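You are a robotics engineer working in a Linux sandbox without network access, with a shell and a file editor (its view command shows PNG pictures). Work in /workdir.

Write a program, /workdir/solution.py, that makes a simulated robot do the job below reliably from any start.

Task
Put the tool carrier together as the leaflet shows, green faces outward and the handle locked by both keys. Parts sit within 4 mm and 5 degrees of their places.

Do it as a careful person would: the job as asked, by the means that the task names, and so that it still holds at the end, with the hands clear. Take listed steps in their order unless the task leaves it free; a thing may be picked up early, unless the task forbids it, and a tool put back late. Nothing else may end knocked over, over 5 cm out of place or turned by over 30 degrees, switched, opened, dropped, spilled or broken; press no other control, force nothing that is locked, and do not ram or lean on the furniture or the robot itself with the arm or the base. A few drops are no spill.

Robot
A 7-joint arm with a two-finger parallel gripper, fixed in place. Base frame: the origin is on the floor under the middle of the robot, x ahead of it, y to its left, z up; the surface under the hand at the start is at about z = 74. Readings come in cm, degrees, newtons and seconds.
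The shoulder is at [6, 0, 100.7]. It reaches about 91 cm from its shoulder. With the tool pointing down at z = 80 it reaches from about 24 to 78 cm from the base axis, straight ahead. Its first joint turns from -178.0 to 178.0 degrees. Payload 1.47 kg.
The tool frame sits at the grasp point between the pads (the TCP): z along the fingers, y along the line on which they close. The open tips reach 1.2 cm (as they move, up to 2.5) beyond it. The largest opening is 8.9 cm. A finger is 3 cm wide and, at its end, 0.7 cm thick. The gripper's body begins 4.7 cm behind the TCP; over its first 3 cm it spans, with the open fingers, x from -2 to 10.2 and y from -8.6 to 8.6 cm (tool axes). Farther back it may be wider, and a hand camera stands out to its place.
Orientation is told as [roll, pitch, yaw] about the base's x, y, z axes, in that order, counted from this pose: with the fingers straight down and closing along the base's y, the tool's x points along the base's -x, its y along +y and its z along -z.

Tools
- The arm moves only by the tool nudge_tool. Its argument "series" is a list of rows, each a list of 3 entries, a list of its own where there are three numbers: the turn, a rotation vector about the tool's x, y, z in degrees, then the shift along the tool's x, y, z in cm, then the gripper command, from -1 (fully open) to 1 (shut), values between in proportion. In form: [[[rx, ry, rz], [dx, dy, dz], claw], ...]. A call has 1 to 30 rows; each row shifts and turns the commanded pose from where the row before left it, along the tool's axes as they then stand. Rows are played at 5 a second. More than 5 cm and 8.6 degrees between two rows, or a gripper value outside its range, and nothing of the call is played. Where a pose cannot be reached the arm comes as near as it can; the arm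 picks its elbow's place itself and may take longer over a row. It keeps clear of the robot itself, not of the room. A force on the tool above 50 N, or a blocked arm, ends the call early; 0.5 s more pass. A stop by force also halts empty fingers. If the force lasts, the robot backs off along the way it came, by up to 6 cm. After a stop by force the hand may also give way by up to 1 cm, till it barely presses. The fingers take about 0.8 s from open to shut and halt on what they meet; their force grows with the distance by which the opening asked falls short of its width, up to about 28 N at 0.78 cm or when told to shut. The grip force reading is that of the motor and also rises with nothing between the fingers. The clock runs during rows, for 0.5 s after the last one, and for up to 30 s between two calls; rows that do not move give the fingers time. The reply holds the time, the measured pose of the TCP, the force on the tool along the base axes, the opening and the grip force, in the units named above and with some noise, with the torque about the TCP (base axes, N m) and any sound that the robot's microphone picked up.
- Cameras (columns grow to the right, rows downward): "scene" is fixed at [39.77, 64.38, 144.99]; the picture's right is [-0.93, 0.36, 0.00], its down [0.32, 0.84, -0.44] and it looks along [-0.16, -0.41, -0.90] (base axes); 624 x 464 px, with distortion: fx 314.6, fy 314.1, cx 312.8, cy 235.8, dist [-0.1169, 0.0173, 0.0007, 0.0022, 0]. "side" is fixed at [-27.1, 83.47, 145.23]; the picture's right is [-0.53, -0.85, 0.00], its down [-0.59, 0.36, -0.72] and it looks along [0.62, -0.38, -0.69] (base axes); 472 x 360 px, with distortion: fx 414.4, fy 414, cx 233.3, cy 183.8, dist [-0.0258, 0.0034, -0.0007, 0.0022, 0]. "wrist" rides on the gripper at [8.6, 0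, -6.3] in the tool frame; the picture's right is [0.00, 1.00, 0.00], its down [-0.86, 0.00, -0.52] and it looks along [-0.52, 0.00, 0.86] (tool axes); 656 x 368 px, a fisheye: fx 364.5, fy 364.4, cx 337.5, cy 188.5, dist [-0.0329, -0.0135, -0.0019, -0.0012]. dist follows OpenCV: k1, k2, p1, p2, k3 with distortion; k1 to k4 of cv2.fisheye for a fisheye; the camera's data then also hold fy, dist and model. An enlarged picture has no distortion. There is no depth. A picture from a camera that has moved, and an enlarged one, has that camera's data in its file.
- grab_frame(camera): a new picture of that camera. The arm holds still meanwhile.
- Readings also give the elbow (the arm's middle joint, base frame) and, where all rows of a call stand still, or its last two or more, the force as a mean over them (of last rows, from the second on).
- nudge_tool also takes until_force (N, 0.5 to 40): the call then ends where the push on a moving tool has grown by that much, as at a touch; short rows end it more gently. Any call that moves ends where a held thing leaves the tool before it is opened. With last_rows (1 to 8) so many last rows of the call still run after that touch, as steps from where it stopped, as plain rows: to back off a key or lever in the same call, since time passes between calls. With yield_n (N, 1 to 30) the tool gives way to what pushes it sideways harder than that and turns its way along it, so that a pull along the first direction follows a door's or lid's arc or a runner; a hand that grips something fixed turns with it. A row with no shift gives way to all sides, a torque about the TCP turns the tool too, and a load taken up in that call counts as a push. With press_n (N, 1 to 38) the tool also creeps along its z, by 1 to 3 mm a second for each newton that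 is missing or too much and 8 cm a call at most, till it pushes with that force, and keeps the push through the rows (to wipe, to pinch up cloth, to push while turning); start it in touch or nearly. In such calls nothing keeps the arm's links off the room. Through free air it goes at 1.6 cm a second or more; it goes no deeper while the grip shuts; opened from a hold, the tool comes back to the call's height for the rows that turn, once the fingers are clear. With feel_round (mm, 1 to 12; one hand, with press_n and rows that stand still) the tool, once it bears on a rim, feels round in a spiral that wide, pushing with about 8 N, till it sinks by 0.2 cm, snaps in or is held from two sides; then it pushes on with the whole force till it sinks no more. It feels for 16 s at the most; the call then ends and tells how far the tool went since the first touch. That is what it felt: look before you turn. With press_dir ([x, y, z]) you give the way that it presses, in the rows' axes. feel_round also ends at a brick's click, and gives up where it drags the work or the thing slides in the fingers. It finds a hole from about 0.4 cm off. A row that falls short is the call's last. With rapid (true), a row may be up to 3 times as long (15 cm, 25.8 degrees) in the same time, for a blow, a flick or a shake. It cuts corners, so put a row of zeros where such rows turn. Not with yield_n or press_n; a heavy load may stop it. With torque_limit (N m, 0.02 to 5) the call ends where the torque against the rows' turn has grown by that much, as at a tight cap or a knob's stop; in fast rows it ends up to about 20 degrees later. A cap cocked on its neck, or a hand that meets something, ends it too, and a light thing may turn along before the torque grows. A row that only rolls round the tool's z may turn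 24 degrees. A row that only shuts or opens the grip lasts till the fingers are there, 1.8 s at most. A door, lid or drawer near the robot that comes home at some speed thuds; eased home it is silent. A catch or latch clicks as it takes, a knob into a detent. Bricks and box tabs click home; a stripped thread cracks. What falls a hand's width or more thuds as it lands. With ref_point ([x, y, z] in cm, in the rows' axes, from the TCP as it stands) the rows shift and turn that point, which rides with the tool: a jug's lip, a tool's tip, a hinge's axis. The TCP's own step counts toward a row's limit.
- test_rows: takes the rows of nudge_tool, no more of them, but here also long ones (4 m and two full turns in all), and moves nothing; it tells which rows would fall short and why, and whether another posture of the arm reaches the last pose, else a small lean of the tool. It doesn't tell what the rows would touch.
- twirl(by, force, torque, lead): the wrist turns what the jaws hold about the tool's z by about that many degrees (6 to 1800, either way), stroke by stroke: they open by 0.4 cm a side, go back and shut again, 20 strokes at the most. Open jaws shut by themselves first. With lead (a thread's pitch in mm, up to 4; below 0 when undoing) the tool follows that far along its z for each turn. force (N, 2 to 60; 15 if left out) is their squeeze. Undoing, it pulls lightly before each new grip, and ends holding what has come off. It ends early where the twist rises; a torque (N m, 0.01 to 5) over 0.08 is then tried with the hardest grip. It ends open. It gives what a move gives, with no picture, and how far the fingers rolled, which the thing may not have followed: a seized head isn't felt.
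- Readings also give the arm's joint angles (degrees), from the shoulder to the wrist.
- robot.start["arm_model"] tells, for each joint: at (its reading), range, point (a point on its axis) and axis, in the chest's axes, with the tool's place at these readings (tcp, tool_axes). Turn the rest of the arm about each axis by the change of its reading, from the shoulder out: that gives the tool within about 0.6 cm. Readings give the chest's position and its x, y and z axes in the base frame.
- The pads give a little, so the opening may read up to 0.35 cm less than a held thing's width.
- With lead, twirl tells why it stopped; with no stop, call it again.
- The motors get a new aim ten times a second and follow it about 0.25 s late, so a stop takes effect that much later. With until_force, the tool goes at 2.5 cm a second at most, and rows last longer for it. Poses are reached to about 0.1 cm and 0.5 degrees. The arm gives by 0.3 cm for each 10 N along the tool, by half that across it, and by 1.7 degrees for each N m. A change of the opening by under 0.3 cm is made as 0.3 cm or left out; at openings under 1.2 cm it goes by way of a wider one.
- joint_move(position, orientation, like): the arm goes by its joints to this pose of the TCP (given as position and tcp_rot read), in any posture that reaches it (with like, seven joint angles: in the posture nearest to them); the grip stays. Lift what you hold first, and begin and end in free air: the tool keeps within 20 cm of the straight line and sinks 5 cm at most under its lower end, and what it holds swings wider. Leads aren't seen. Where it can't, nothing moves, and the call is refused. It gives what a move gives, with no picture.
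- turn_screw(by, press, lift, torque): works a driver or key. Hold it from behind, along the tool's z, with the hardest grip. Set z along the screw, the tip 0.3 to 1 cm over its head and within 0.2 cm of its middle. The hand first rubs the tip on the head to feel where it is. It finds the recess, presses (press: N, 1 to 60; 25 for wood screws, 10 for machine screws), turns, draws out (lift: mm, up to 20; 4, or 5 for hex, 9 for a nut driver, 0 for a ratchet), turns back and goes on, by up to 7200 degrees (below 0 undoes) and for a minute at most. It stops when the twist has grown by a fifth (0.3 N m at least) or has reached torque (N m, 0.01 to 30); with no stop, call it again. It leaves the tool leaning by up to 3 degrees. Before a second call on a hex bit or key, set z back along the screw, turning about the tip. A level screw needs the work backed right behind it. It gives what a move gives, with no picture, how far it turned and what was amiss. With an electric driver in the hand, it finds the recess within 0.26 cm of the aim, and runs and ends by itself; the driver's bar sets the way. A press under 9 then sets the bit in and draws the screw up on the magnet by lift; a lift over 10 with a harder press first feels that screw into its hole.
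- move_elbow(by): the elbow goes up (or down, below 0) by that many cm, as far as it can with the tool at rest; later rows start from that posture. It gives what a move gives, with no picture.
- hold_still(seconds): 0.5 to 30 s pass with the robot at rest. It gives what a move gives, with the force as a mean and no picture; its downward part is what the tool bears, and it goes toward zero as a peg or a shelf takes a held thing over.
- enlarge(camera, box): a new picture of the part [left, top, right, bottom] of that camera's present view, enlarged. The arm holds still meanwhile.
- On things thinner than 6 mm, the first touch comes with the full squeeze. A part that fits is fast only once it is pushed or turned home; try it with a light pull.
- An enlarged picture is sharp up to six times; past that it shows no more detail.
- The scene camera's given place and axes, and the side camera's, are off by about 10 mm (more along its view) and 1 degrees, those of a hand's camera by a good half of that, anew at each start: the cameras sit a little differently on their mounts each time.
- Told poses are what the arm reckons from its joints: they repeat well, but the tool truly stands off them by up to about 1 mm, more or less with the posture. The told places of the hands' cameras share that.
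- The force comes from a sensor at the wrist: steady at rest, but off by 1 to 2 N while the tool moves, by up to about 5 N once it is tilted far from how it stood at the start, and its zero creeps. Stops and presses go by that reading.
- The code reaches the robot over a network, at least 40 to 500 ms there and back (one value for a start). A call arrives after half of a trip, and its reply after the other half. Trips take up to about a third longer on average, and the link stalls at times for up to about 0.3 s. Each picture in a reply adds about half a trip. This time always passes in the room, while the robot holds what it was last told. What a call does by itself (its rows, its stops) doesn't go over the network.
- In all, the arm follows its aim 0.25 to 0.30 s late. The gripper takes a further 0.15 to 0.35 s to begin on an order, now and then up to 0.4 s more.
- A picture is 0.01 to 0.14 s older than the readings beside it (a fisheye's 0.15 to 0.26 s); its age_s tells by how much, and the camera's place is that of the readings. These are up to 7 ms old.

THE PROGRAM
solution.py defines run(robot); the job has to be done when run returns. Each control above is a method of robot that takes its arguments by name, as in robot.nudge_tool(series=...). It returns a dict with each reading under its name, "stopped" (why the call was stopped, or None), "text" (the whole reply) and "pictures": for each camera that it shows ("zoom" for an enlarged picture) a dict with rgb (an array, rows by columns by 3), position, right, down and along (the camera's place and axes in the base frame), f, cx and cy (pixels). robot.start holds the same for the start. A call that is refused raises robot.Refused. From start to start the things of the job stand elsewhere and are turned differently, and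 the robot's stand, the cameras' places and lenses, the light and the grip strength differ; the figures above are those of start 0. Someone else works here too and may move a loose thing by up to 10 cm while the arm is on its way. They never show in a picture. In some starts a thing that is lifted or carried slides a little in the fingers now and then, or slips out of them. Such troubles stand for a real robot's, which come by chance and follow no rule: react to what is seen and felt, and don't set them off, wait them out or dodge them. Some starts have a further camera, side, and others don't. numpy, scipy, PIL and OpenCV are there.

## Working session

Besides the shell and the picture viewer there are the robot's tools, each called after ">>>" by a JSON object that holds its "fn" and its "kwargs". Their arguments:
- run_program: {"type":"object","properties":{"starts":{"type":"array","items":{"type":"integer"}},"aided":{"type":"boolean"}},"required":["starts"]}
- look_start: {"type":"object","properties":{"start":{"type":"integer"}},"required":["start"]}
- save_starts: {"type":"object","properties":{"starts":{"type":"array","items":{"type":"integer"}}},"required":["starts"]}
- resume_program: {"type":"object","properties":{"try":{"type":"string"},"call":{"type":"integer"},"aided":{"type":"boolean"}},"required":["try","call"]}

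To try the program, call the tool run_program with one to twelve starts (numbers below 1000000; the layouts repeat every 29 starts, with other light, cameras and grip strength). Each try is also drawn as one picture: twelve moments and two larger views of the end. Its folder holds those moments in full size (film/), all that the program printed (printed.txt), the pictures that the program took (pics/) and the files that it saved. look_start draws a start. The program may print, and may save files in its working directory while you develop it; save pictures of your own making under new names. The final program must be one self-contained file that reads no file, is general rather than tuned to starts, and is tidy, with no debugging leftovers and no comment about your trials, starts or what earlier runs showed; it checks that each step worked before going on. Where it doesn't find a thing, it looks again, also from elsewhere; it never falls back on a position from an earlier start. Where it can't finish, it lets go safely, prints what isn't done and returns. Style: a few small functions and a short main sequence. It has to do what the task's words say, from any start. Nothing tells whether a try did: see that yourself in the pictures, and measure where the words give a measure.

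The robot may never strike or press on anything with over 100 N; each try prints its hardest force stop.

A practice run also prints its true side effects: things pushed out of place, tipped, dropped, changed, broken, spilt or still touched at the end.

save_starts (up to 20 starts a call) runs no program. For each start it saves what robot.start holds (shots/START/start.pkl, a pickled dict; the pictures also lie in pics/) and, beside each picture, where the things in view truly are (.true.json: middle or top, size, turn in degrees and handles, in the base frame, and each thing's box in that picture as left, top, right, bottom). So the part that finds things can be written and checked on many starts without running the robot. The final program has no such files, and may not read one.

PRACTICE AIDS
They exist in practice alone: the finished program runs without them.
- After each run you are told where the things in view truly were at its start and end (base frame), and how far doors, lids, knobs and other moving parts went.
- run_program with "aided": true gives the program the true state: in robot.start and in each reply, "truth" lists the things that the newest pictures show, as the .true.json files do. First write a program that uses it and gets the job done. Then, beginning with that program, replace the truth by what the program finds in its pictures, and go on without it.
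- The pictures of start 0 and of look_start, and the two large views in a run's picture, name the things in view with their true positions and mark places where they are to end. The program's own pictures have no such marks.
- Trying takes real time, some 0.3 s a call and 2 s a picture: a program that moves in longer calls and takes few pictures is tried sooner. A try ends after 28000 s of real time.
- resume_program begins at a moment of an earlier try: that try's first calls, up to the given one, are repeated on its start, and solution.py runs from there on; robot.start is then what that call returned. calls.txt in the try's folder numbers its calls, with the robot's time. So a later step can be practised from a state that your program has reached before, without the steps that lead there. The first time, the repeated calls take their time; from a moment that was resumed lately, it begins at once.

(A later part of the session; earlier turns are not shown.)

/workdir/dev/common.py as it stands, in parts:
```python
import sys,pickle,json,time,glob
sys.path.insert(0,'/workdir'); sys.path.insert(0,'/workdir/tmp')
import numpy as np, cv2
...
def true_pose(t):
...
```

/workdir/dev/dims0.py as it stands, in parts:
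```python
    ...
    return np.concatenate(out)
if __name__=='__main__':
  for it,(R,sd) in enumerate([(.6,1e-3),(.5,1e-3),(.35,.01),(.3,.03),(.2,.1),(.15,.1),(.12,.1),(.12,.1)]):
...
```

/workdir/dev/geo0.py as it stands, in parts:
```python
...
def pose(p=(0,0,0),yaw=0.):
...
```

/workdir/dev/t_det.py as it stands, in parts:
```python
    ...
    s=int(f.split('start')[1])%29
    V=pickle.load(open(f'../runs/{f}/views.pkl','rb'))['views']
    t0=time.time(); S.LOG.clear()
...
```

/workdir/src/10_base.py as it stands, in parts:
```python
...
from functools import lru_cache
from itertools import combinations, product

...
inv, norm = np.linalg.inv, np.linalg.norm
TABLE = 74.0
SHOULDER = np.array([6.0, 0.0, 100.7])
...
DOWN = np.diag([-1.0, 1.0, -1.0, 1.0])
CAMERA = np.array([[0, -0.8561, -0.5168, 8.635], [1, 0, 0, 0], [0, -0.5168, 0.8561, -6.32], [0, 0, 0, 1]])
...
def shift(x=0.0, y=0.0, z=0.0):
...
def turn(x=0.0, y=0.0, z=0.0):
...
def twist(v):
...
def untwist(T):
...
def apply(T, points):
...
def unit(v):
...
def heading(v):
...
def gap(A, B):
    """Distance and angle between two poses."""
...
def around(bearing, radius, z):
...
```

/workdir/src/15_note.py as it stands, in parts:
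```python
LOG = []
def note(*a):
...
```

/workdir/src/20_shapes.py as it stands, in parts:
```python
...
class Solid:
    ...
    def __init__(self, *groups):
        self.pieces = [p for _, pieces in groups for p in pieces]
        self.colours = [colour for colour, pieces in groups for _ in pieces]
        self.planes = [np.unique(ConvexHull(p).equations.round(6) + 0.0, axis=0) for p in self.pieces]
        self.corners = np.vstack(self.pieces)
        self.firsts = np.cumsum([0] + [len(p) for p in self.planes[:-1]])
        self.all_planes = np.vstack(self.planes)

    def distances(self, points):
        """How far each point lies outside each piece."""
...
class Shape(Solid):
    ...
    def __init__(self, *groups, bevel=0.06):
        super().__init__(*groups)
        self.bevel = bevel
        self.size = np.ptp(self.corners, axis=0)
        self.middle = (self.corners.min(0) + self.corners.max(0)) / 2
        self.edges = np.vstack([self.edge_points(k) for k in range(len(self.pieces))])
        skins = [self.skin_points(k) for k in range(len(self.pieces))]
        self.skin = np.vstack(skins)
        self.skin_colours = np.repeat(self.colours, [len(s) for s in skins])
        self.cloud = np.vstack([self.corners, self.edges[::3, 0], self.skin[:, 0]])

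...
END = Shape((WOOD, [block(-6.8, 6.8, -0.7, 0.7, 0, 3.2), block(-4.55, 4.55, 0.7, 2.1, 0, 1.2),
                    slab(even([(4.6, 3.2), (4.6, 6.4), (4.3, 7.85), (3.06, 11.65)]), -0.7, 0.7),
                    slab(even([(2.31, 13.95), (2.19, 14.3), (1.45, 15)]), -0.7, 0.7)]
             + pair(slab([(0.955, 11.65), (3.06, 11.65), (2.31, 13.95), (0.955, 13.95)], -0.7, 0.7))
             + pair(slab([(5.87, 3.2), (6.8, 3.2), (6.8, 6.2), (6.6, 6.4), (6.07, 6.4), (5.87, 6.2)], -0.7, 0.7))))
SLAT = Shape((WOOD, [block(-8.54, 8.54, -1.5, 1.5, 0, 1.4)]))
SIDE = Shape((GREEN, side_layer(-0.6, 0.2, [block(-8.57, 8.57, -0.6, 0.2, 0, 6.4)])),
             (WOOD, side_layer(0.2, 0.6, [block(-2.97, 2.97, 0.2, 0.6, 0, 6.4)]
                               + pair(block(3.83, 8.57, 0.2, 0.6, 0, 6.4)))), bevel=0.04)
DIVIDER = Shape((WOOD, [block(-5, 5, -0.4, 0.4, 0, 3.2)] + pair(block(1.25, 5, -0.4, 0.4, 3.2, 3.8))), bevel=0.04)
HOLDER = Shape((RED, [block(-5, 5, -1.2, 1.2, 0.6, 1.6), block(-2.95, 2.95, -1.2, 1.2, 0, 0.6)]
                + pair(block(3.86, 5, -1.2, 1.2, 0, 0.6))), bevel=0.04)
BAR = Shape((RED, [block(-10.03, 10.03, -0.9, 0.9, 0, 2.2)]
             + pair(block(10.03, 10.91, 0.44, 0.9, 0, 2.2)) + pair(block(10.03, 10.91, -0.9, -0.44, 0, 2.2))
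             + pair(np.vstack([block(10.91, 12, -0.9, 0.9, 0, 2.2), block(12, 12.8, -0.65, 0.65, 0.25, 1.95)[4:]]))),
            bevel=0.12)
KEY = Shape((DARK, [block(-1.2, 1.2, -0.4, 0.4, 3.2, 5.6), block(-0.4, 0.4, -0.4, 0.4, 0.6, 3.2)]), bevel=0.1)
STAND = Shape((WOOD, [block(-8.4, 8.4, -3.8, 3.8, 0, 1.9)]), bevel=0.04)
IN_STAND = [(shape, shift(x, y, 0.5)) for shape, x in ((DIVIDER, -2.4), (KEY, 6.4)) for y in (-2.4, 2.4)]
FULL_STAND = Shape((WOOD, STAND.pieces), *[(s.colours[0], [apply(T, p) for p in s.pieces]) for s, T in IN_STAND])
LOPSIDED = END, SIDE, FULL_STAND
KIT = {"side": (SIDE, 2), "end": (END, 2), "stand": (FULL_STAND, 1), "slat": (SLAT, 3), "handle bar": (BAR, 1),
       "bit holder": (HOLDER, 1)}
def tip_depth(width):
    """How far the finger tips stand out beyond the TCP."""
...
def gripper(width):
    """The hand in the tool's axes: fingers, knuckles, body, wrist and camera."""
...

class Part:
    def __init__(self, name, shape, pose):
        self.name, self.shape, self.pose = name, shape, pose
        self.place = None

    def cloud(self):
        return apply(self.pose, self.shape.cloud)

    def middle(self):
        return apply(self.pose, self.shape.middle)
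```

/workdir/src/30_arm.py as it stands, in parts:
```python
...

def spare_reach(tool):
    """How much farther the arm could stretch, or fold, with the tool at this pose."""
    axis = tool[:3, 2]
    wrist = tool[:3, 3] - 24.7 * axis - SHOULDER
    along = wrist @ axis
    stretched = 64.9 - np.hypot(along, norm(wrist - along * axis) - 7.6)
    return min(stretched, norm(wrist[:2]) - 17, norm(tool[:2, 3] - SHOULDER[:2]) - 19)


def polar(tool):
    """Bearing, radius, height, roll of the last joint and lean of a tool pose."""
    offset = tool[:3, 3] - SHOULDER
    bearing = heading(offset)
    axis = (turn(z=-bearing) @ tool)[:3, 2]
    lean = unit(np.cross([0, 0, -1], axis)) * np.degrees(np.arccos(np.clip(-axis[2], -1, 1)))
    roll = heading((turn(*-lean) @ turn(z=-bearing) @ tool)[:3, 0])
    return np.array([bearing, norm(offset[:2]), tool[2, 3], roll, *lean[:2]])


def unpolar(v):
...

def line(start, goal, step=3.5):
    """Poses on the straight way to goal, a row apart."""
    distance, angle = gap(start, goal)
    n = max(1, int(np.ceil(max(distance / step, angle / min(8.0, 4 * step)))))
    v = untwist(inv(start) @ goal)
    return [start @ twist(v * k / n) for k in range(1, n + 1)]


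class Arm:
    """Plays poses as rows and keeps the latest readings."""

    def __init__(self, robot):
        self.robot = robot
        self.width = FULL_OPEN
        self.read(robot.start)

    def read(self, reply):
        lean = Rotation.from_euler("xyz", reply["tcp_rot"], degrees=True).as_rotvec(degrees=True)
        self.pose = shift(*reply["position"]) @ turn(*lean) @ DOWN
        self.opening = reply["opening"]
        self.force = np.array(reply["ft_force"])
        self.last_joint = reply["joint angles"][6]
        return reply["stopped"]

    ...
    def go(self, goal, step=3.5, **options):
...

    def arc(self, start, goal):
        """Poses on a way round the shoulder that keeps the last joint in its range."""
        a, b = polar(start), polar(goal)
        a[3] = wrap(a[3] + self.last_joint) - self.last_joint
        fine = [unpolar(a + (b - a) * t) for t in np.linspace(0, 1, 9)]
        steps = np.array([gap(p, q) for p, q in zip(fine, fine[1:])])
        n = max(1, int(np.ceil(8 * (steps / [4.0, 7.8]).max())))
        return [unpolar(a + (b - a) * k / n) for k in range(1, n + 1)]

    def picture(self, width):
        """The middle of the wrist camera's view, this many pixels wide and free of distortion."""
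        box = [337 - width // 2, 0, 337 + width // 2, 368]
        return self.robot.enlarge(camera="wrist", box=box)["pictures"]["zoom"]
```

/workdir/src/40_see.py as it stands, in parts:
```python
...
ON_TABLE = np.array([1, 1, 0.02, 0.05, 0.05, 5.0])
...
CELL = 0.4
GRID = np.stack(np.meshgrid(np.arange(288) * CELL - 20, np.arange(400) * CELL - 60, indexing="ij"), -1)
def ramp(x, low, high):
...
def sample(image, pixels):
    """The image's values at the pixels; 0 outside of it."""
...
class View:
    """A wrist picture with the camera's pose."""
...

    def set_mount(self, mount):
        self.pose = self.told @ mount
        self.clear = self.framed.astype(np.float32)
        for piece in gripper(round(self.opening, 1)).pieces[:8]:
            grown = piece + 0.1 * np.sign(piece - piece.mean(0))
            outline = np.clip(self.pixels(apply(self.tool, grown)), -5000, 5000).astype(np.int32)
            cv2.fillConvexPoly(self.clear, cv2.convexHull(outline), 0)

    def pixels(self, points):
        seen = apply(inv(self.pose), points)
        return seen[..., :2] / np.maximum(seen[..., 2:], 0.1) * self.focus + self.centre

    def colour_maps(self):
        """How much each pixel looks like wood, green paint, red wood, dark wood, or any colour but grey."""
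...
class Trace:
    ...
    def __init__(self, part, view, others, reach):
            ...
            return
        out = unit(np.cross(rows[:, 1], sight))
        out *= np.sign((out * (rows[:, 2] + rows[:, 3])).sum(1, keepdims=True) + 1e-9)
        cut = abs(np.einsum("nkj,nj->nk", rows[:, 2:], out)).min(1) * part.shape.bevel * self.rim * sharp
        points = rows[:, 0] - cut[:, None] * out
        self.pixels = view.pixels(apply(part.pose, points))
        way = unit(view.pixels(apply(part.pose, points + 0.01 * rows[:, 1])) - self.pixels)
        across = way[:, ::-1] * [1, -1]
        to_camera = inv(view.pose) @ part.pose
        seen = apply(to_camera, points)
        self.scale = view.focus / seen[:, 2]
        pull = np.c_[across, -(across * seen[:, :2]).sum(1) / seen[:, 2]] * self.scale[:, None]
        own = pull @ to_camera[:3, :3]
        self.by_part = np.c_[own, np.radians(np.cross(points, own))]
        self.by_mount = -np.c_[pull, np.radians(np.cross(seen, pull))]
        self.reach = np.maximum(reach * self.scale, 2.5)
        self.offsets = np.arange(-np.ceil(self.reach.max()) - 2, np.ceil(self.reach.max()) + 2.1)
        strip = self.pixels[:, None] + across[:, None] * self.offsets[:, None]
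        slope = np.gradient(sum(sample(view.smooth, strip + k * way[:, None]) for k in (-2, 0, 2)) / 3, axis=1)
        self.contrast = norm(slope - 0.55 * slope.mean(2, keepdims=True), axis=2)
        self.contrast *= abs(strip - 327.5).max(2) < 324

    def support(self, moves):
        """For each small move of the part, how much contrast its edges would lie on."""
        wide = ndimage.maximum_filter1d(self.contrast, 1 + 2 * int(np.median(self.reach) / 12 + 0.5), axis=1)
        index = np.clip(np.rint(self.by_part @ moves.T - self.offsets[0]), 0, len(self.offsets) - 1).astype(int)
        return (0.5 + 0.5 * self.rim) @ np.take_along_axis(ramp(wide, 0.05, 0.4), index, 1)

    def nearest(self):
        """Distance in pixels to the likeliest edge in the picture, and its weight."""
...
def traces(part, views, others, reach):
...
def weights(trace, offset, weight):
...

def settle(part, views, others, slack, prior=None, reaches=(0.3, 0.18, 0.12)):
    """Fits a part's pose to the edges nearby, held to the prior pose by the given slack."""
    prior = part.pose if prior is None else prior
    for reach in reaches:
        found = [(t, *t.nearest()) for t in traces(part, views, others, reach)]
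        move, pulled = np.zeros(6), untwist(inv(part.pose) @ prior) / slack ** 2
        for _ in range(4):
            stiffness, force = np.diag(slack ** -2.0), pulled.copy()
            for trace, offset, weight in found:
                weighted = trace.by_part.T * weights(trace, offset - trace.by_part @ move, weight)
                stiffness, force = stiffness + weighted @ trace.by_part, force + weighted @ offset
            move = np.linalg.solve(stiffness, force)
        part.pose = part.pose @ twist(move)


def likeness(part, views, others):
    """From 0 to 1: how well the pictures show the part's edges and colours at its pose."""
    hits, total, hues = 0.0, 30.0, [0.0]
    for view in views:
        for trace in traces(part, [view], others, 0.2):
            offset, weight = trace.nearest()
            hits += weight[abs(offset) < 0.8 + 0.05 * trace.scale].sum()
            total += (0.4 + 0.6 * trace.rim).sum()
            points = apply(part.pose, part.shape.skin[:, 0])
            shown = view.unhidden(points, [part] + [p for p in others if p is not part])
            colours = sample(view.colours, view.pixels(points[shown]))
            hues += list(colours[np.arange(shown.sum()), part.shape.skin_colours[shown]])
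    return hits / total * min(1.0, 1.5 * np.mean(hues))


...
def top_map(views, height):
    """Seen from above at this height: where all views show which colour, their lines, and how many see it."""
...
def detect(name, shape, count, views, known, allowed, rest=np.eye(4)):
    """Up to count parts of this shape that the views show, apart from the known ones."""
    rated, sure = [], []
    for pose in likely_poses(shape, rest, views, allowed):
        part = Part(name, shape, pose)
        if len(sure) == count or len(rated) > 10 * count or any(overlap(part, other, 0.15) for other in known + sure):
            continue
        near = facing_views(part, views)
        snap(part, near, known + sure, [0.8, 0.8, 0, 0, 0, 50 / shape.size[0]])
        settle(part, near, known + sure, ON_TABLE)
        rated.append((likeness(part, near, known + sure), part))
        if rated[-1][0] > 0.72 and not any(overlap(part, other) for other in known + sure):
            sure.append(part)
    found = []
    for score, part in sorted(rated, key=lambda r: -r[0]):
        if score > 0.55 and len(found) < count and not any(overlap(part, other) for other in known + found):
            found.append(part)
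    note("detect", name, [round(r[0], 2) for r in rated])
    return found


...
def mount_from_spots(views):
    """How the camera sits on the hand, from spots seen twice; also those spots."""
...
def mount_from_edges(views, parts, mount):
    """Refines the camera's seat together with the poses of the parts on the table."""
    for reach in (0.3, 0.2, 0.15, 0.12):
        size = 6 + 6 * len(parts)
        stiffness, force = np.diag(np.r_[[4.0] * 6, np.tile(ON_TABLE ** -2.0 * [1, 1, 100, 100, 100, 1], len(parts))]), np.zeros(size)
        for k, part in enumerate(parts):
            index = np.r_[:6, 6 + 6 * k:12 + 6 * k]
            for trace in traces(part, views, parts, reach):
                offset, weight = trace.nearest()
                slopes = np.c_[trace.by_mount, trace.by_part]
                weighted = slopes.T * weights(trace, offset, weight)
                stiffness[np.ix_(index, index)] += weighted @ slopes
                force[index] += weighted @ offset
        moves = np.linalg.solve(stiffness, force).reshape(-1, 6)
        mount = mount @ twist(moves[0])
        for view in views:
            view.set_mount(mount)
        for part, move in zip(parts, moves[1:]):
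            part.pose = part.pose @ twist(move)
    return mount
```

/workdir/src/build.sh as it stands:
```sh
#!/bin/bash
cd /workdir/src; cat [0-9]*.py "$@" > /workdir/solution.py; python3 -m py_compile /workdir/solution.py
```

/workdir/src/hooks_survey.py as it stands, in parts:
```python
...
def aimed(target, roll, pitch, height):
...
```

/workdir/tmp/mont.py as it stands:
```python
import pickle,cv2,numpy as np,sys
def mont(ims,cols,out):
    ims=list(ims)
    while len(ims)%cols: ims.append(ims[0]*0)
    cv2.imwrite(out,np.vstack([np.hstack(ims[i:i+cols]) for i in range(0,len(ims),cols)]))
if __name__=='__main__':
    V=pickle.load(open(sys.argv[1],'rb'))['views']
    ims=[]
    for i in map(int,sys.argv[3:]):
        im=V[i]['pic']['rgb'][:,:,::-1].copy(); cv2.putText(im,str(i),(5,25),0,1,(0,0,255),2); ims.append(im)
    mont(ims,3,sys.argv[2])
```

```bash
cd /workdir/src && python3 - <<'EOF'
s=open('40_see.py').read()
# View: silhouettes helper
a=s.index('    def set_mount('); b=s.index('    def pixels(')
s=s[:a]+'''    def set_mount(self, mount):
        self.pose = self.told @ mount
        self.clear = self.framed.astype(np.float32)
        self.blank(gripper(round(self.opening, 1)).pieces[:8], self.tool, 0.1)

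    def blank(self, pieces, pose, margin):
        """Leaves out what these convex pieces cover."""
        for piece in pieces:
            grown = piece + margin * np.sign(piece - piece.mean(0))
            outline = np.clip(self.pixels(apply(pose, grown)), -5000, 5000).astype(np.int32)
            cv2.fillConvexPoly(self.clear, cv2.convexHull(outline), 0)

'''+s[b:]
s=s.replace('''        to_camera = inv(view.pose) @ part.pose
        seen = apply(to_camera, points)
''','''        self.part, self.view, self.points = part, view, apply(part.pose, points)
        seen = apply(inv(view.pose), self.points)
''').replace('''        own = pull @ to_camera[:3, :3]
        self.by_part = np.c_[own, np.radians(np.cross(points, own))]
        self.by_mount = -np.c_[pull, np.radians(np.cross(seen, pull))]
''','''        self.pull = pull @ view.pose[:3, :3].T
''').replace('''    def support(self, moves):''','''    def slopes(self, frame):
        """How many pixels each edge point moves as the part shifts and turns in this frame."""
        pull = self.pull @ frame[:3, :3]
        return np.c_[pull, np.radians(np.cross(apply(inv(frame), self.points), pull))]

    def support(self, moves):''').replace('np.rint(self.by_part @ moves.T','np.rint(self.slopes(self.part.pose) @ moves.T')
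a=s.index('def settle('); b=s.index('def likeness')
s=s[:a]+'''def settle(groups, views, others, reaches=(0.3, 0.18, 0.12)):
    """Fits poses to the edges nearby. A group is a list of parts that move as one, and their slack."""
    slack = np.concatenate([slack for _, slack in groups])
    moved = np.zeros(len(slack))
    for reach in reaches:
        found = [(np.hstack([t.slopes(members[0].pose) * (part in members) for members, _ in groups]), t, *t.nearest())
                 for part in {p for members, _ in groups for p in members} for t in traces(part, views, others, reach)]
        move = np.zeros(len(slack))
        for _ in range(4):
            stiffness, force = np.diag(slack ** -2.0), -moved / slack ** 2
            for slopes, trace, offset, weight in found:
                weighted = slopes.T * weights(trace, offset - slopes @ move, weight)
                stiffness, force = stiffness + weighted @ slopes, force + weighted @ offset
            move = np.linalg.solve(stiffness, force)
        moved += move
        for (members, _), v in zip(groups, move.reshape(-1, 6)):
            change = members[0].pose @ twist(v) @ inv(members[0].pose)
            for part in members:
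                part.pose = change @ part.pose


'''+s[b:]
s=s.replace('settle(part, near, known + sure, ON_TABLE)','settle([([part], ON_TABLE)], near, known + sure)')
s=s.replace('slopes = np.c_[trace.by_mount, trace.by_part]','slopes = np.c_[-trace.slopes(trace.view.pose), trace.slopes(part.pose)]')
open('40_see.py','w').write(s)

s=open('20_shapes.py').read()
a=s.index('class Part:')
s=s[:a]+'''class Part:
    def __init__(self, name, shape, pose):
        self.name, self.shape, self.pose = name, shape, pose

    def cloud(self):
        return apply(self.pose, self.shape.cloud)

    def middle(self):
        return apply(self.pose, self.shape.middle)

    def point(self, x=0.0, y=0.0, z=0.0):
        return apply(self.pose, np.array([x, y, z]))

    def at(self, pose):
        return Part(self.name, self.shape, pose)


'''
open('20_shapes.py','w').write(s)
s=open('30_arm.py').read()
a=s.index('def spare_reach'); b=s.index('def polar')
s=s[:a]+'''def wrist_joint(tool):
    """Where the joint before the last lies: behind the hand and towards the shoulder."""
    axis = tool[:3, 2]
    behind = tool[:3, 3] - 24.7 * axis
    return behind + 7.6 * unit(np.cross(axis, np.cross(SHOULDER - behind, axis)))


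def spare_reach(tool):
    """How much farther the arm could stretch, or fold, with the tool at this pose."""
    wrist = wrist_joint(tool) - SHOULDER
    return min(64.9 - norm(wrist), norm(wrist[:2]) - 16, norm(tool[:2, 3] - SHOULDER[:2]) - 21)


'''+s[b:]
s=s.replace('''def line(start''','''def aimed(spot, roll, pitch, height):
    """The tool pose at which the camera looks at a spot from this far above it."""
    tool = turn(z=heading(spot - SHOULDER) + roll + 180) @ DOWN @ turn(y=pitch)
    camera = tool @ CAMERA
    return shift(*(spot - camera[:3, 3] + camera[:3, 2] * height / camera[2, 2])) @ tool


def line(start''')
a=s.index('    def arc('); b=s.index('    def picture(')
arc=s[a:b]
s=s[:a]+'''    def servo(self, goal, step=3.5, **guard):
        """Goes to the goal and takes out what is left of the arm's lag."""
        for _ in range(5):
            stopped = self.go(goal, step, **guard)
            distance, angle = gap(self.pose, goal)
            if stopped or distance < 0.025 and angle < 0.1:
                break
        note("   servo", _, untwist(inv(goal) @ self.pose), stopped or "")
        return stopped

'''+s[b:]
s=s.replace('class Arm:','''def arc(start, goal):
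    """Poses on a way round the shoulder that keeps the last joint in its range."""
    a, b = polar(start), polar(goal)
    fine = [unpolar(a + (b - a) * t) for t in np.linspace(0, 1, 9)]
    steps = np.array([gap(p, q) for p, q in zip(fine, fine[1:])])
    n = max(1, int(np.ceil(8 * (steps / [4.0, 7.8]).max())))
    return [unpolar(a + (b - a) * k / n) for k in range(1, n + 1)]


class Arm:''').replace('''        self.last_joint = reply["joint angles"][6]
''','')
open('30_arm.py','w').write(s)
EOF
cat > 50_plan.py <<'EOF'
# ---------------------------------------------------------------- planning

ROOM = 0.3
SAME, REVERSED = turn(), turn(z=180)

# The leaflet's steps: the part, and its place in the carrier's frame.
STEPS = ([("end", shift(9.3 * s) @ turn(z=90 * s)) for s in (-1, 1)]
         + [("slat", shift(0, y, 1.2)) for y in (0, -3.05, 3.05)]
         + [("side", shift(0, -5.235)), ("side", shift(0, 5.235) @ REVERSED)]
         + [("divider", shift(x, 0, 2.6) @ turn(z=90)) for x in (-3.4, 3.4)]
         + [("bit holder", shift(0, 0, 5.2)), ("handle bar", shift(0, 0, 11.7))]
         + [("key", shift(x, 0, 10.65) @ turn(z=90)) for x in (-10.47, 10.47)])

# Per shape: its thickness, the height of the finger tips on it, and the offsets and pitches to choose from.
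GRIPS = {END: (1.4, 11.0, [0], [0, 10, 20, 30, 40, -10, -20]),
         SLAT: (3.0, 0.25, [-3.3, -3.0, -2.6], [-5, -3, 0]),
         SIDE: (1.2, 3.6, [0, 1, -1, 5.5, -5.5], [10, 0, 20, 30, -10]),
         DIVIDER: (0.8, 1.65, [-2.0, -2.4, 2.0, 2.4], [25, 30, 35, -25, -30]),
         HOLDER: (2.4, 0.25, [0, -0.5, -1], [10, 5, 15, 20]),
         BAR: (1.8, 0.25, [-11.7], [20, 10, 30, 40, 0]),
         KEY: (0.8, 4.5, [0], [0, 8, -8])}
SLIDE = 23.6


def grips(shape, tips=None):
    """Rows of a cost and a tool pose in the part's frame."""
    width, low, offsets, pitches = GRIPS[shape]
    for offset, pitch, flip in product(offsets, pitches, (SAME, REVERSED)):
        height = (tips or low) + 1.55 * abs(np.sin(np.radians(pitch)))
        yield (0.02 * abs(offset - offsets[0]) + 0.004 * abs(pitch - pitches[0]),
               shift(z=height) @ flip @ DOWN @ shift(offset) @ turn(y=pitch) @ shift(z=-tip_depth(width)))


def clearance(solid, pose, points):
    near = points[abs(points - apply(pose, solid.middle)).max(1) < solid.size.max() / 2 + 6]
    return solid.distances(apply(inv(pose), near)).min(initial=5.0)


def hand_room(tool, width, points):
    """How far the hand and the wrist stay from the points."""
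    wrist = norm(points - wrist_joint(tool), axis=1).min(initial=11.0) - 6
    return min(wrist, clearance(gripper(round(width, 1)), tool, points))


def strain(tool, width, points, wanted):
    """0 for a tool pose with all the room it wants; 10 or more for one that will not do."""
    spare = spare_reach(tool)
    if spare < 0.4 or abs(polar(tool)[3]) > 166:
        return 20.0
    room = hand_room(tool, width, points)
    return 10.0 * (room < 0.08) + max(0, 1 - room / wanted) + 0.3 * max(0, 1 - spare / 4)


def leaned(tool, angle):
    return tool @ shift(z=1) @ turn(x=angle) @ shift(z=-1)


def best_grip(part, place, points, tips=None):
    """The cost, grip, opening, lean and turn of the place that suit both ends of a move best."""
    width, options = GRIPS[part.shape][0], []
    for cost, grip in grips(part.shape, tips):
        leans = (0, 4, -4, 8, -8) if spare_reach(part.pose @ grip) < 1 else (0,)
        taking = min((strain(leaned(part.pose @ grip, lean), width + extra, points, 2.0) + 0.1 * (2 - extra)
                      + 0.05 * abs(lean), width + extra, lean) for extra in (2.0, 0.9) for lean in leans)
        for flip in (SAME,) if part.shape in LOPSIDED or taking[0] > 10 else (SAME, REVERSED):
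            putting = strain(place @ flip @ grip, width + 0.5, points, 0.7)
            if part.shape is BAR:
                start = place @ flip @ shift(-SLIDE * np.sign(grip[0, 3]) * -1) @ grip
                putting += strain(start, width, points, 4.0)
            options.append((cost + taking[0] + putting, grip, *taking[1:], flip))
    return min(options, key=lambda option: option[0])


def within_reach(tool):
    """The pose, drawn towards the shoulder as far as the arm needs it."""
    inward = shift(*0.5 * unit((SHOULDER - tool[:3, 3]) * [1, 1, 0]))
    while spare_reach(tool) < 0.4 and polar(tool)[1] > 45:
        tool = inward @ tool
    return tool


def route(start, goal, width, points, held=None):
    """Legs that go up, round and down, as low as is safe."""
    options = []
    for rise in range(0, 30, 3):
        height = max(start[2, 3], goal[2, 3]) + rise
        a, b = (within_reach(shift(z=height - T[2, 3]) @ T) for T in (start, goal))
        legs = [line(start, a), arc(a, b), line(b, goal)]
        room = min(hand_room(tool, width, points) for tool in legs[1])
        if held:
            room = min([room] + [clearance(held.shape, tool @ inv(start) @ held.pose, points) for tool in legs[1]])
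        options.append((min(room, 1.5) - 0.01 * rise, legs))
        if room > 1.5:
            break
    return max(options, key=lambda option: option[0])[1]


def distance_map(points):
    """How far each cell of the table lies from the nearest point."""
    cells = np.rint((points[:, :2] - GRID[0, 0]) / CELL).astype(int)
    free = np.ones(GRID.shape[:2], bool)
    free[tuple(cells[((cells >= 0) & (cells < free.shape)).all(1)].T)] = False
    return ndimage.distance_transform_edt(free) * CELL


def table_spots(length, width):
    """Poses all over the table in front of the arm, and the cells that a rectangle covers at each."""
    poses = np.array([around(bearing, radius, TABLE) @ turn(z=yaw) for radius in np.arange(32, 64, 1.5)
                      for bearing in np.arange(-50, 95, 85 / radius) for yaw in range(0, 180, 10)])
    area = np.array(list(product(np.linspace(-0.5, 0.5, 13) * length, np.linspace(-0.5, 0.5, 8) * width, [0], [1])))
    cells = np.rint(((poses[:, :2] @ area.T).transpose(0, 2, 1) - GRID[0, 0]) / CELL).astype(np.int16)
    return poses, (cells[..., 0], cells[..., 1])


def clouds(parts, *more):
    return np.vstack([part.cloud() for part in parts] + list(more))


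def end_order(site, parts, clutter):
    """The cost of the best way to stand the ends up at the site, which end goes first, and the site turned to suit."""
    options = []
    for ends, flip in product(permutations([p for p in parts if p.shape is END]), (SAME, REVERSED)):
        rest = [p for p in parts if p.shape is not END]
        first, second = (end.at(site @ flip @ place) for end, (_, place) in zip(ends, STEPS))
        cost = 10 * (clearance(END, first.pose, ends[1].cloud()) < 1)
        cost += best_grip(ends[0], first.pose, clouds(rest + [ends[1]], clutter))[0]
        cost += best_grip(ends[1], second.pose, clouds(rest + [first], clutter))[0]
        options.append((cost, ends[0], site @ flip))
    return min(options, key=lambda option: option[0])


def later_cost(site, parts, clutter):
    """How awkward the remaining parts are to fetch once the ends stand at the site."""
    ends = [Part("end", END, site @ place) for _, place in STEPS[:2]]
    cost = 0
    for part in parts:
        places = [place for name, place in STEPS if name == part.name]
        if places and part.shape is not END:
            others = [p for p in parts if p is not part and p.shape is not END and ORDER[p.name] >= ORDER[part.name]]
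            cost += min(best_grip(part, site @ place, clouds(ends + others, clutter))[0] for place in places[:1])
    return cost


ORDER = {name: k for k, (name, _) in enumerate(STEPS + [("stand", None)])}


def in_the_way(site, parts):
    """The small parts that lie where the carrier is to stand."""
    return [p for p in parts if p.shape in (SLAT, HOLDER)
            and (abs(apply(inv(site), p.cloud())[:, :2]) < [12.2, 7.6]).all(1).any()]


def choose_site(parts, clutter, bare):
    """Where to build: on bare table, with room round it and for the bar, and few parts to clear away."""
    poses, cells = table_spots(22.8, 13.6)
    fixed = distance_map(clouds([p for p in parts if p.shape not in (END, SLAT, HOLDER)]))[cells].min(1)
    edge = bare[cells].min(1)
    cost = 100.0 * (np.minimum(fixed, edge) < 1.2) + 2 * ramp(fixed, 6, 1) + 1.5 * ramp(edge, 5, 1)
    for part in parts:
        if part.shape in (SLAT, HOLDER):
            apart = distance_map(part.cloud())[cells].min(1)
            cost += np.where(apart < 1.2, 2.0, ramp(apart, 4, 1))
    outward = poses[:, :2, 3] - SHOULDER[:2]
    cost += 0.03 * abs(norm(outward, axis=1) - 48) + 4 * ramp(abs((unit(outward) * poses[:, :2, 0]).sum(1)), 0.4, 1)
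    options = []
    for k in np.argsort(cost)[:3000]:
        if len(options) > 11 or options and cost[k] + 3 > min(option[0] for option in options):
            break
        if all(gap(poses[k], option[1])[0] + gap(poses[k], option[1])[1] / 5 > 5 for option in options):
            left = [p for p in parts if p not in in_the_way(poses[k], parts)]
            options.append((cost[k] + later_cost(poses[k], left, clutter), poses[k], left))
            note("site", cost[k], options[-1][0], poses[k][:2, 3], heading(poses[k][:, 0]), len(parts) - len(left))
    ranked = [(total, *end_order(site, left, clutter)) for total, site, left in sorted(options, key=lambda o: o[0])[:3]]
    note("ends", [(round(r[0], 1), round(r[1], 1)) for r in ranked])
    return min(ranked, key=lambda r: r[0] + r[1])[2:]


def choose_parking(part, site, parts, clutter, bare):
    """A free spot for a part that is in the way."""
    poses, cells = table_spots(*part.shape.size[:2])
    others = [p for p in parts if p is not part]
    carrier = apply(site, np.array(list(product(range(-12, 13), range(-7, 8), range(0, 16, 3))), float))
    room = np.minimum(distance_map(clouds(others, carrier)), bare + 1)[cells].min(1)
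    cost = 10 * ramp(room, 5, 0) + 0.02 * norm(poses[:, :3, 3] - part.middle(), axis=1)
    points = clouds(others, clutter, carrier)
    return min(poses[np.argsort(cost)[:12]], key=lambda pose: min(
        strain(pose @ grip, GRIPS[part.shape][0] + 2, points, 2.0) for _, grip in grips(part.shape)))


EOF
python3 - <<'EOF'
s=open('/workdir/src/20_shapes.py').read()
s=s.replace('''        self.size = np.ptp(self.corners, axis=0)
        self.middle = (self.corners.min(0) + self.corners.max(0)) / 2
''','').replace('''        self.firsts = ''','''        self.size = np.ptp(self.corners, axis=0)
        self.middle = (self.corners.min(0) + self.corners.max(0)) / 2
        self.firsts = ''')
open('/workdir/src/20_shapes.py','w').write(s)
s=open('/workdir/src/10_base.py').read().replace('combinations, product','combinations, permutations, product'); open('/workdir/src/10_base.py','w').write(s)
s=open('/workdir/src/50_plan.py').read().replace('shift(-SLIDE * np.sign(grip[0, 3]) * -1)','shift(SLIDE * np.sign(grip[0, 3]))'); open('/workdir/src/50_plan.py','w').write(s)
s=open('/workdir/src/40_see.py').read()
s+='''def surroundings(views, parts, spots):
    """Points on the things that are not of the kit, and how far each cell lies inside the bare table."""
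    seen, tinted = 0, 0
    for view in views:
        for part in parts:
            view.blank(part.shape.pieces, part.pose, 0.4)
        pixels = view.pixels(np.dstack([GRID, np.full(GRID.shape[:2], TABLE)]))
        shown = sample(view.clear, pixels) > 0.99
        seen, tinted = seen + shown, tinted + shown * sample(view.colours[..., 4], pixels)
    top_map.cache_clear()
    colours, _, count = top_map(views, 1.4)
    low = GRID[ndimage.binary_opening((colours[..., 4] > 0.6) & (count > 1), np.ones((2, 2)))]
    low = thinned(np.c_[low, np.full(len(low), TABLE + 2.0)][norm(low - SHOULDER[:2], axis=1) < 85], 0.8)
    spots = thinned(spots[(spots[:, 2] > TABLE + 3) & (spots[:, 2] < TABLE + 32)], 0.7)
    spots = spots[cKDTree(clouds(parts)).query(spots)[0] > 2]
    spots = spots[cKDTree(spots).query(spots, 3)[0][:, 2] < 6]
    spread = np.array([(x, y, z) for x, y in ((2, 0), (-2, 0), (0, 2), (0, -2)) for z in range(2, -30, -2)])
    tall = (spots[:, None] + spread).reshape(-1, 3)
    tall = thinned(tall[tall[:, 2] > TABLE], 2.0)
    bare = ndimage.binary_closing(tinted < 0.4 * seen + 0.01, np.ones((3, 3))) & (distance_map(tall) > 4)
    return np.vstack([low, tall]), ndimage.distance_transform_edt(bare & (norm(GRID - SHOULDER[:2], axis=2) > 24)) * CELL


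def thinned(points, spacing):
    return points[np.unique(np.floor(points / spacing), axis=0, return_index=True)[1]]


def survey(views):
    """The camera's seat, the kit's parts, the other things and the bare table, from views all over it."""
    mount, spots = mount_from_spots(views)
    for view in views:
        view.set_mount(mount)
    radius, parts = norm(GRID - SHOULDER[:2], axis=2), []
    allowed = (top_map(views, 0.7)[2] > 1) & (radius > 24) & (radius < 88)
    for name, (shape, count) in KIT.items():
        parts += detect(name, shape, count, views, parts, allowed)
    mount = mount_from_edges(views, parts, mount)
    return (mount, parts, *surroundings(views, parts, spots))


def unpacked(parts):
    """The parts, with the stand and what it holds told apart."""
    names = {DIVIDER: "divider", KEY: "key", STAND: "stand"}
    return [p for p in parts if p.shape is not FULL_STAND] + [
        Part(names[shape], shape, p.pose @ seat) for p in parts if p.shape is FULL_STAND
        for shape, seat in IN_STAND + [(STAND, np.eye(4))]]


'''
open('/workdir/src/40_see.py','w').write(s)
EOF
./build.sh; cd ../dev; cat > t_site.py <<'EOF'
from common import *
import os
def plan_img(parts,clutter,bare,site=None,extra=[]):
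    Z=2
    im=np.dstack([np.minimum(bare,6)*15+40*(bare>0)]*3).astype(np.uint8); im=cv2.resize(im,None,fx=Z,fy=Z,interpolation=0)
    px=lambda P:((P[...,1::-1]-GRID[0,0,::-1])/CELL*Z).astype(np.int32)
    for q in clutter[np.argsort(clutter[:,2])]: cv2.circle(im,tuple(map(int,px(q))),1,(0,0,255) if q[2]>76.5 else (120,60,0))
    for p in parts:
        for pc in p.shape.pieces: cv2.fillConvexPoly(im,cv2.convexHull(px(apply(p.pose,pc))),{END:(0,140,255),SIDE:(0,200,0),BAR:(80,80,255),HOLDER:(200,80,255)}.get(p.shape,(120,220,240)))
    if site is not None:
        cv2.polylines(im,[px(apply(site,np.array([[11.4,6.8,0],[-11.4,6.8,0],[-11.4,-6.8,0],[11.4,-6.8,0]])))],True,(255,255,0),2)
    for p in extra: cv2.polylines(im,[cv2.convexHull(px(apply(p.pose,p.shape.corners)))],True,(255,0,255),1)
    return im[::-1,::-1][40:460,:720].copy()
if __name__=='__main__':
  for f in sys.argv[1:]:
    c=f'../tmp/sv_{f}.pkl'; S.LOG.clear()
    if not os.path.exists(c):
        V=pickle.load(open(f'../runs/{f}/views.pkl','rb'))['views']
        mount,parts,clutter,bare=survey(tuple(View(v['pic'],v['opening'],np.eye(4)) for v in V))
        pickle.dump((mount,[(p.name,p.pose) for p in parts],clutter,bare),open(c,'wb'))
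    mount,pp,clutter,bare=pickle.load(open(c,'rb'))
    parts=unpacked([Part(n,KIT[n][0],T) for n,T in pp]); S.LOG.clear()
    t=time.time(); first,site=choose_site(parts,clutter,bare); ex=[]
    im0=list(parts)
    for p in in_the_way(site,parts):
        q=p.at(choose_parking(p,site,parts,clutter,bare)); ex.append(q); parts=[q if r is p else r for r in parts]
    print(f,len(clutter),round(time.time()-t),len(ex),' | '.join(S.LOG)[:400],flush=True)
    im=plan_img(im0,clutter,bare,site,ex); cv2.putText(im,f,(5,20),0,.7,(255,255,255),2); cv2.imwrite(f'../tmp/site_{f}.png',im)
EOF
export OMP_NUM_THREADS=1; (python3 t_site.py 010_start{0,3,4,12}  > ../tmp/a.txt 2>&1 &  python3 t_site.py 010_start{18,23,28} > ../tmp/b.txt 2>&1; wait); cat ../tmp/a.txt ../tmp/b.txt
```

```text
010_start0 6114 26 0 site 1.45 7.98 [58.19 27.51] 137.80 0 | site 1.83 8.26 [61.35 27.93] 126.77 0 | site 2.39 8.45 [53.23 24.05] 126.98 1 | site 2.89 20.88 [58.35 30.33] 120.08 0 | site 2.99 8.46 [51.39 20.97] 134.80 1 | site 3.11 8.58 [54.81 24.25] 106.42 1 | site 3.20 9.44 [57.29 25.99] 116.87 1 | site 3.36 8.84 [57.01 23.11] 134.38 1 | site 3.46 9.51 [55.13 35.31] 115.70 1 | site 3.54 9.01 [53.89 22.71] 145.38 1 |
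010_start3 8132 32 1 site 3.87 9.45 [ 57.45 -31.82] 38.26 1 | site 4.73 9.84 [ 50.51 -25.9 ] 39.81 2 | site 4.87 9.98 [ 50.77 -28.37] 57.64 2 | site 4.88 9.99 [ 43.73 -16.05] 86.95 2 | site 4.94 10.06 [ 44.28 -14.68] 49.02 2 | site 5.10 10.21 [ 47.93 -27.23] 27.00 2 | site 5.18 10.76 [ 55.64 -31.88] 87.29 1 | site 5.21 10.79 [ 57.18 -29.35] 100.17 1 | site 5.32 10.64 [ 48.19 -17.03] 78.02 2 | site 5.33 10.44 [ 44.83 -
010_start4 6264 35 1 site 3.94 9.31 [ 55.95 -17.72] 40.47 1 | site 4.01 9.88 [53.54 19.81] 92.62 1 | site 4.79 10.89 [54.09 18.43] 110.97 1 | site 5.13 10.97 [51.55 16.67] 100.10 1 | site 5.47 11.69 [51.01 18.06] 81.86 1 | site 5.58 10.94 [53.55  9.54] 81.34 2 | site 5.59 22.46 [42.49 -0.7 ] 78.90 2 | site 5.73 22.47 [45.46 -1.83] 67.34 2 | site 5.77 12.75 [42.49  0.79] 101.23 2 | site 5.91 10.80 [ 45.94 -14.54] 80.00
010_start12 6189 35 1 site 2.58 9.00 [45.79 47.55] 130.08 1 | site 3.36 9.93 [42.78 48.04] 142.56 1 | site 3.42 9.36 [44.15 50.76] 123.07 1 | site 3.51 29.47 [49.81 45.97] 136.38 1 | site 3.80 29.76 [41.74 52.49] 145.75 1 | site 3.81 9.64 [48.02 45.59] 117.34 1 | site 3.96 10.43 [45.5  43.82] 137.97 1 | site 4.00 10.14 [46.91 46.59] 148.71 1 | site 4.23 10.10 [51.91 43.87] 153.70 1 | site 5.17 11.68 [43.94 47.12] 111.1
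010_start18 5949 34 2 site 4.07 10.81 [47.96 39.31] 133.13 1 | site 4.59 9.64 [56.62 20.19] 91.74 2 | site 5.12 10.29 [59.15 21.94] 122.43 2 | site 5.20 11.29 [44.8  42.44] 137.57 1 | site 5.23 10.10 [52.67 33.59] 135.74 2 | site 5.30 10.49 [52.71 30.89] 123.48 2 | site 5.34 10.48 [59.51 24.86] 134.92 2 | site 5.44 12.28 [55.45 22.91] 114.86 2 | site 5.68 10.47 [49.18 35.66] 119.55 2 | site 5.71 22.05 [55.71 25.78] 127
010_start23 6271 30 1 site 3.61 10.33 [39.45 35.12] 126.39 1 | site 4.05 12.04 [38.57 52.75] 138.31 1 | site 4.28 10.52 [45.33 25.73] 123.19 1 | site 4.28 21.85 [39.06 31.27] 113.41 1 | site 4.68 11.26 [36.95 33.35] 137.14 2 | site 4.86 11.50 [40.51 34.08] 144.64 1 | site 5.05 11.08 [42.72 29.33] 128.62 2 | site 5.12 12.33 [28.92 30.31] 132.89 1 | site 5.12 11.29 [35.95 50.83] 129.49 2 | site 5.15 11.48 [35.14 32.97] 1
010_start28 7195 34 1 site 2.62 8.60 [53.51 29.65] 131.96 1 | site 2.90 19.39 [50.2  26.43] 140.87 1 | site 3.30 8.97 [55.97 31.37] 142.12 1 | site 3.39 9.76 [51.05 27.92] 121.79 1 | site 3.69 9.77 [47.74 24.7 ] 130.62 1 | site 3.75 9.65 [52.67 28.15] 151.10 1 | site 3.95 9.67 [52.71 30.89] 113.48 1 | site 3.98 10.70 [55.17 32.62] 123.56 1 | site 4.16 10.10 [47.76 30.14] 135.83 1 | site 4.33 9.15 [53.23 24.05] 126.98 2
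```

```bash
cd /workdir/dev; python3 -c "
from common import *
mont([cv2.resize(cv2.imread(f'../tmp/site_010_start{s}.png'),None,fx=.7,fy=.7,interpolation=cv2.INTER_AREA) for s in (0,3,4,12,18,23,28)],3,'../tmp/m.png')"; df -h /workdir | tail -1; du -sh ../runs
```

```text
/dev/vda        252G  2.2G   79G   3% /
612M	../runs
```

View /workdir/tmp/m.png

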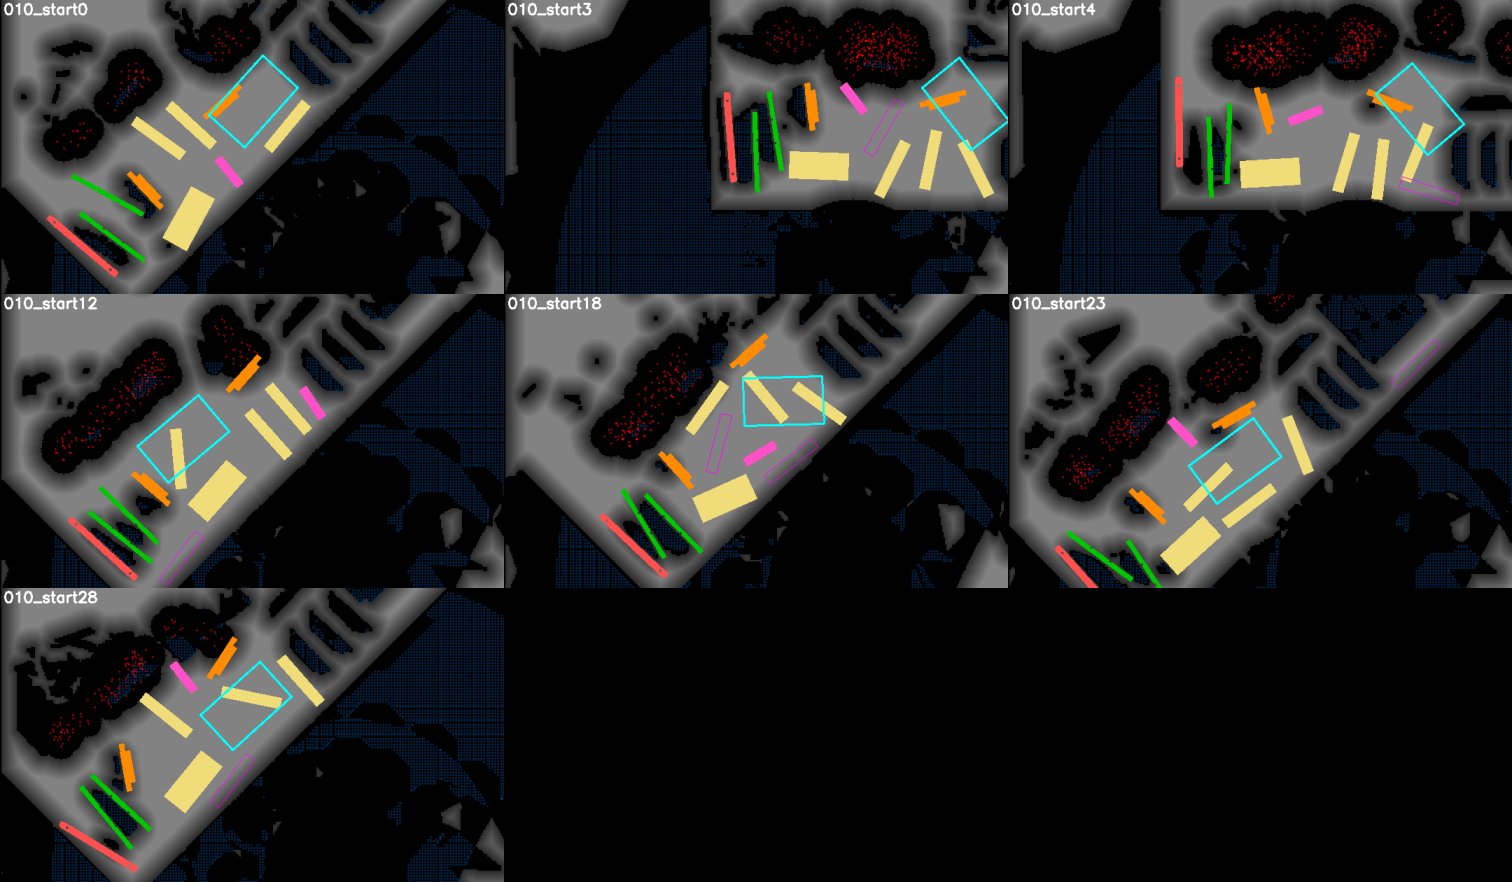

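```bash
cd /workdir/dev; cat > t_sw.py <<'EOF'
from common import *
ims=[]
for f in ('010_start18','010_start28','010_start3','010_start12','010_start0','010_start23'):
    V=pickle.load(open(f'../runs/{f}/views.pkl','rb'))['views']
    mount,pp,clutter,bare=pickle.load(open(f'../tmp/sv_{f}.pkl','rb'))
    parts=[Part(n,KIT[n][0],T) for n,T in pp]
    views=tuple(View(v['pic'],v['opening'],mount) for v in V)
    for v in views:
        for p in parts: v.blank(p.shape.pieces,p.pose,0.4)
    t=time.time()
    H=np.zeros(GRID.shape[:2]); best=np.zeros(GRID.shape[:2])
    for h in np.arange(0,28,1.0):
        points = np.dstack([GRID, np.full(GRID.shape[:2], TABLE + h)]).astype(np.float32)
        tot=0;cnt=0;sq=0
        for v in views:
            px=v.pixels(points); sh=sample(v.clear,px)>0.99
            g=sample(v.smooth[...,1].copy(),px); g=g-cv2.blur(g,(7,7)); g=g/np.sqrt(cv2.blur(g*g,(7,7))+0.1)
            sh=cv2.erode(sh.astype(np.uint8),np.ones((5,5)))
            tot=tot+g*sh; cnt=cnt+sh; sq=sq+g*g*sh
        agree=cv2.blur((tot**2-sq)/np.maximum(cnt*(cnt-1.0),4),(7,7))
        H=np.where(agree>best,h,H); best=np.maximum(best,agree)
    print(time.time()-t)
    im=cv2.applyColorMap((H*9).astype(np.uint8),cv2.COLORMAP_JET)*(best>0.4)[...,None]
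    for p in parts:
        for q in p.cloud(): im[int((q[0]+20)/CELL),int((q[1]+60)/CELL)]=255
    ims.append(cv2.resize(im[::-1,::-1].astype(np.uint8),None,fx=1.3,fy=1.3,interpolation=0))
mont(ims,3,'../tmp/m.png')
EOF
python3 t_sw.py
```

```text
2.6666576862335205
2.5726609230041504
2.6492159366607666
2.820215940475464
2.671011209487915
2.617295742034912
```

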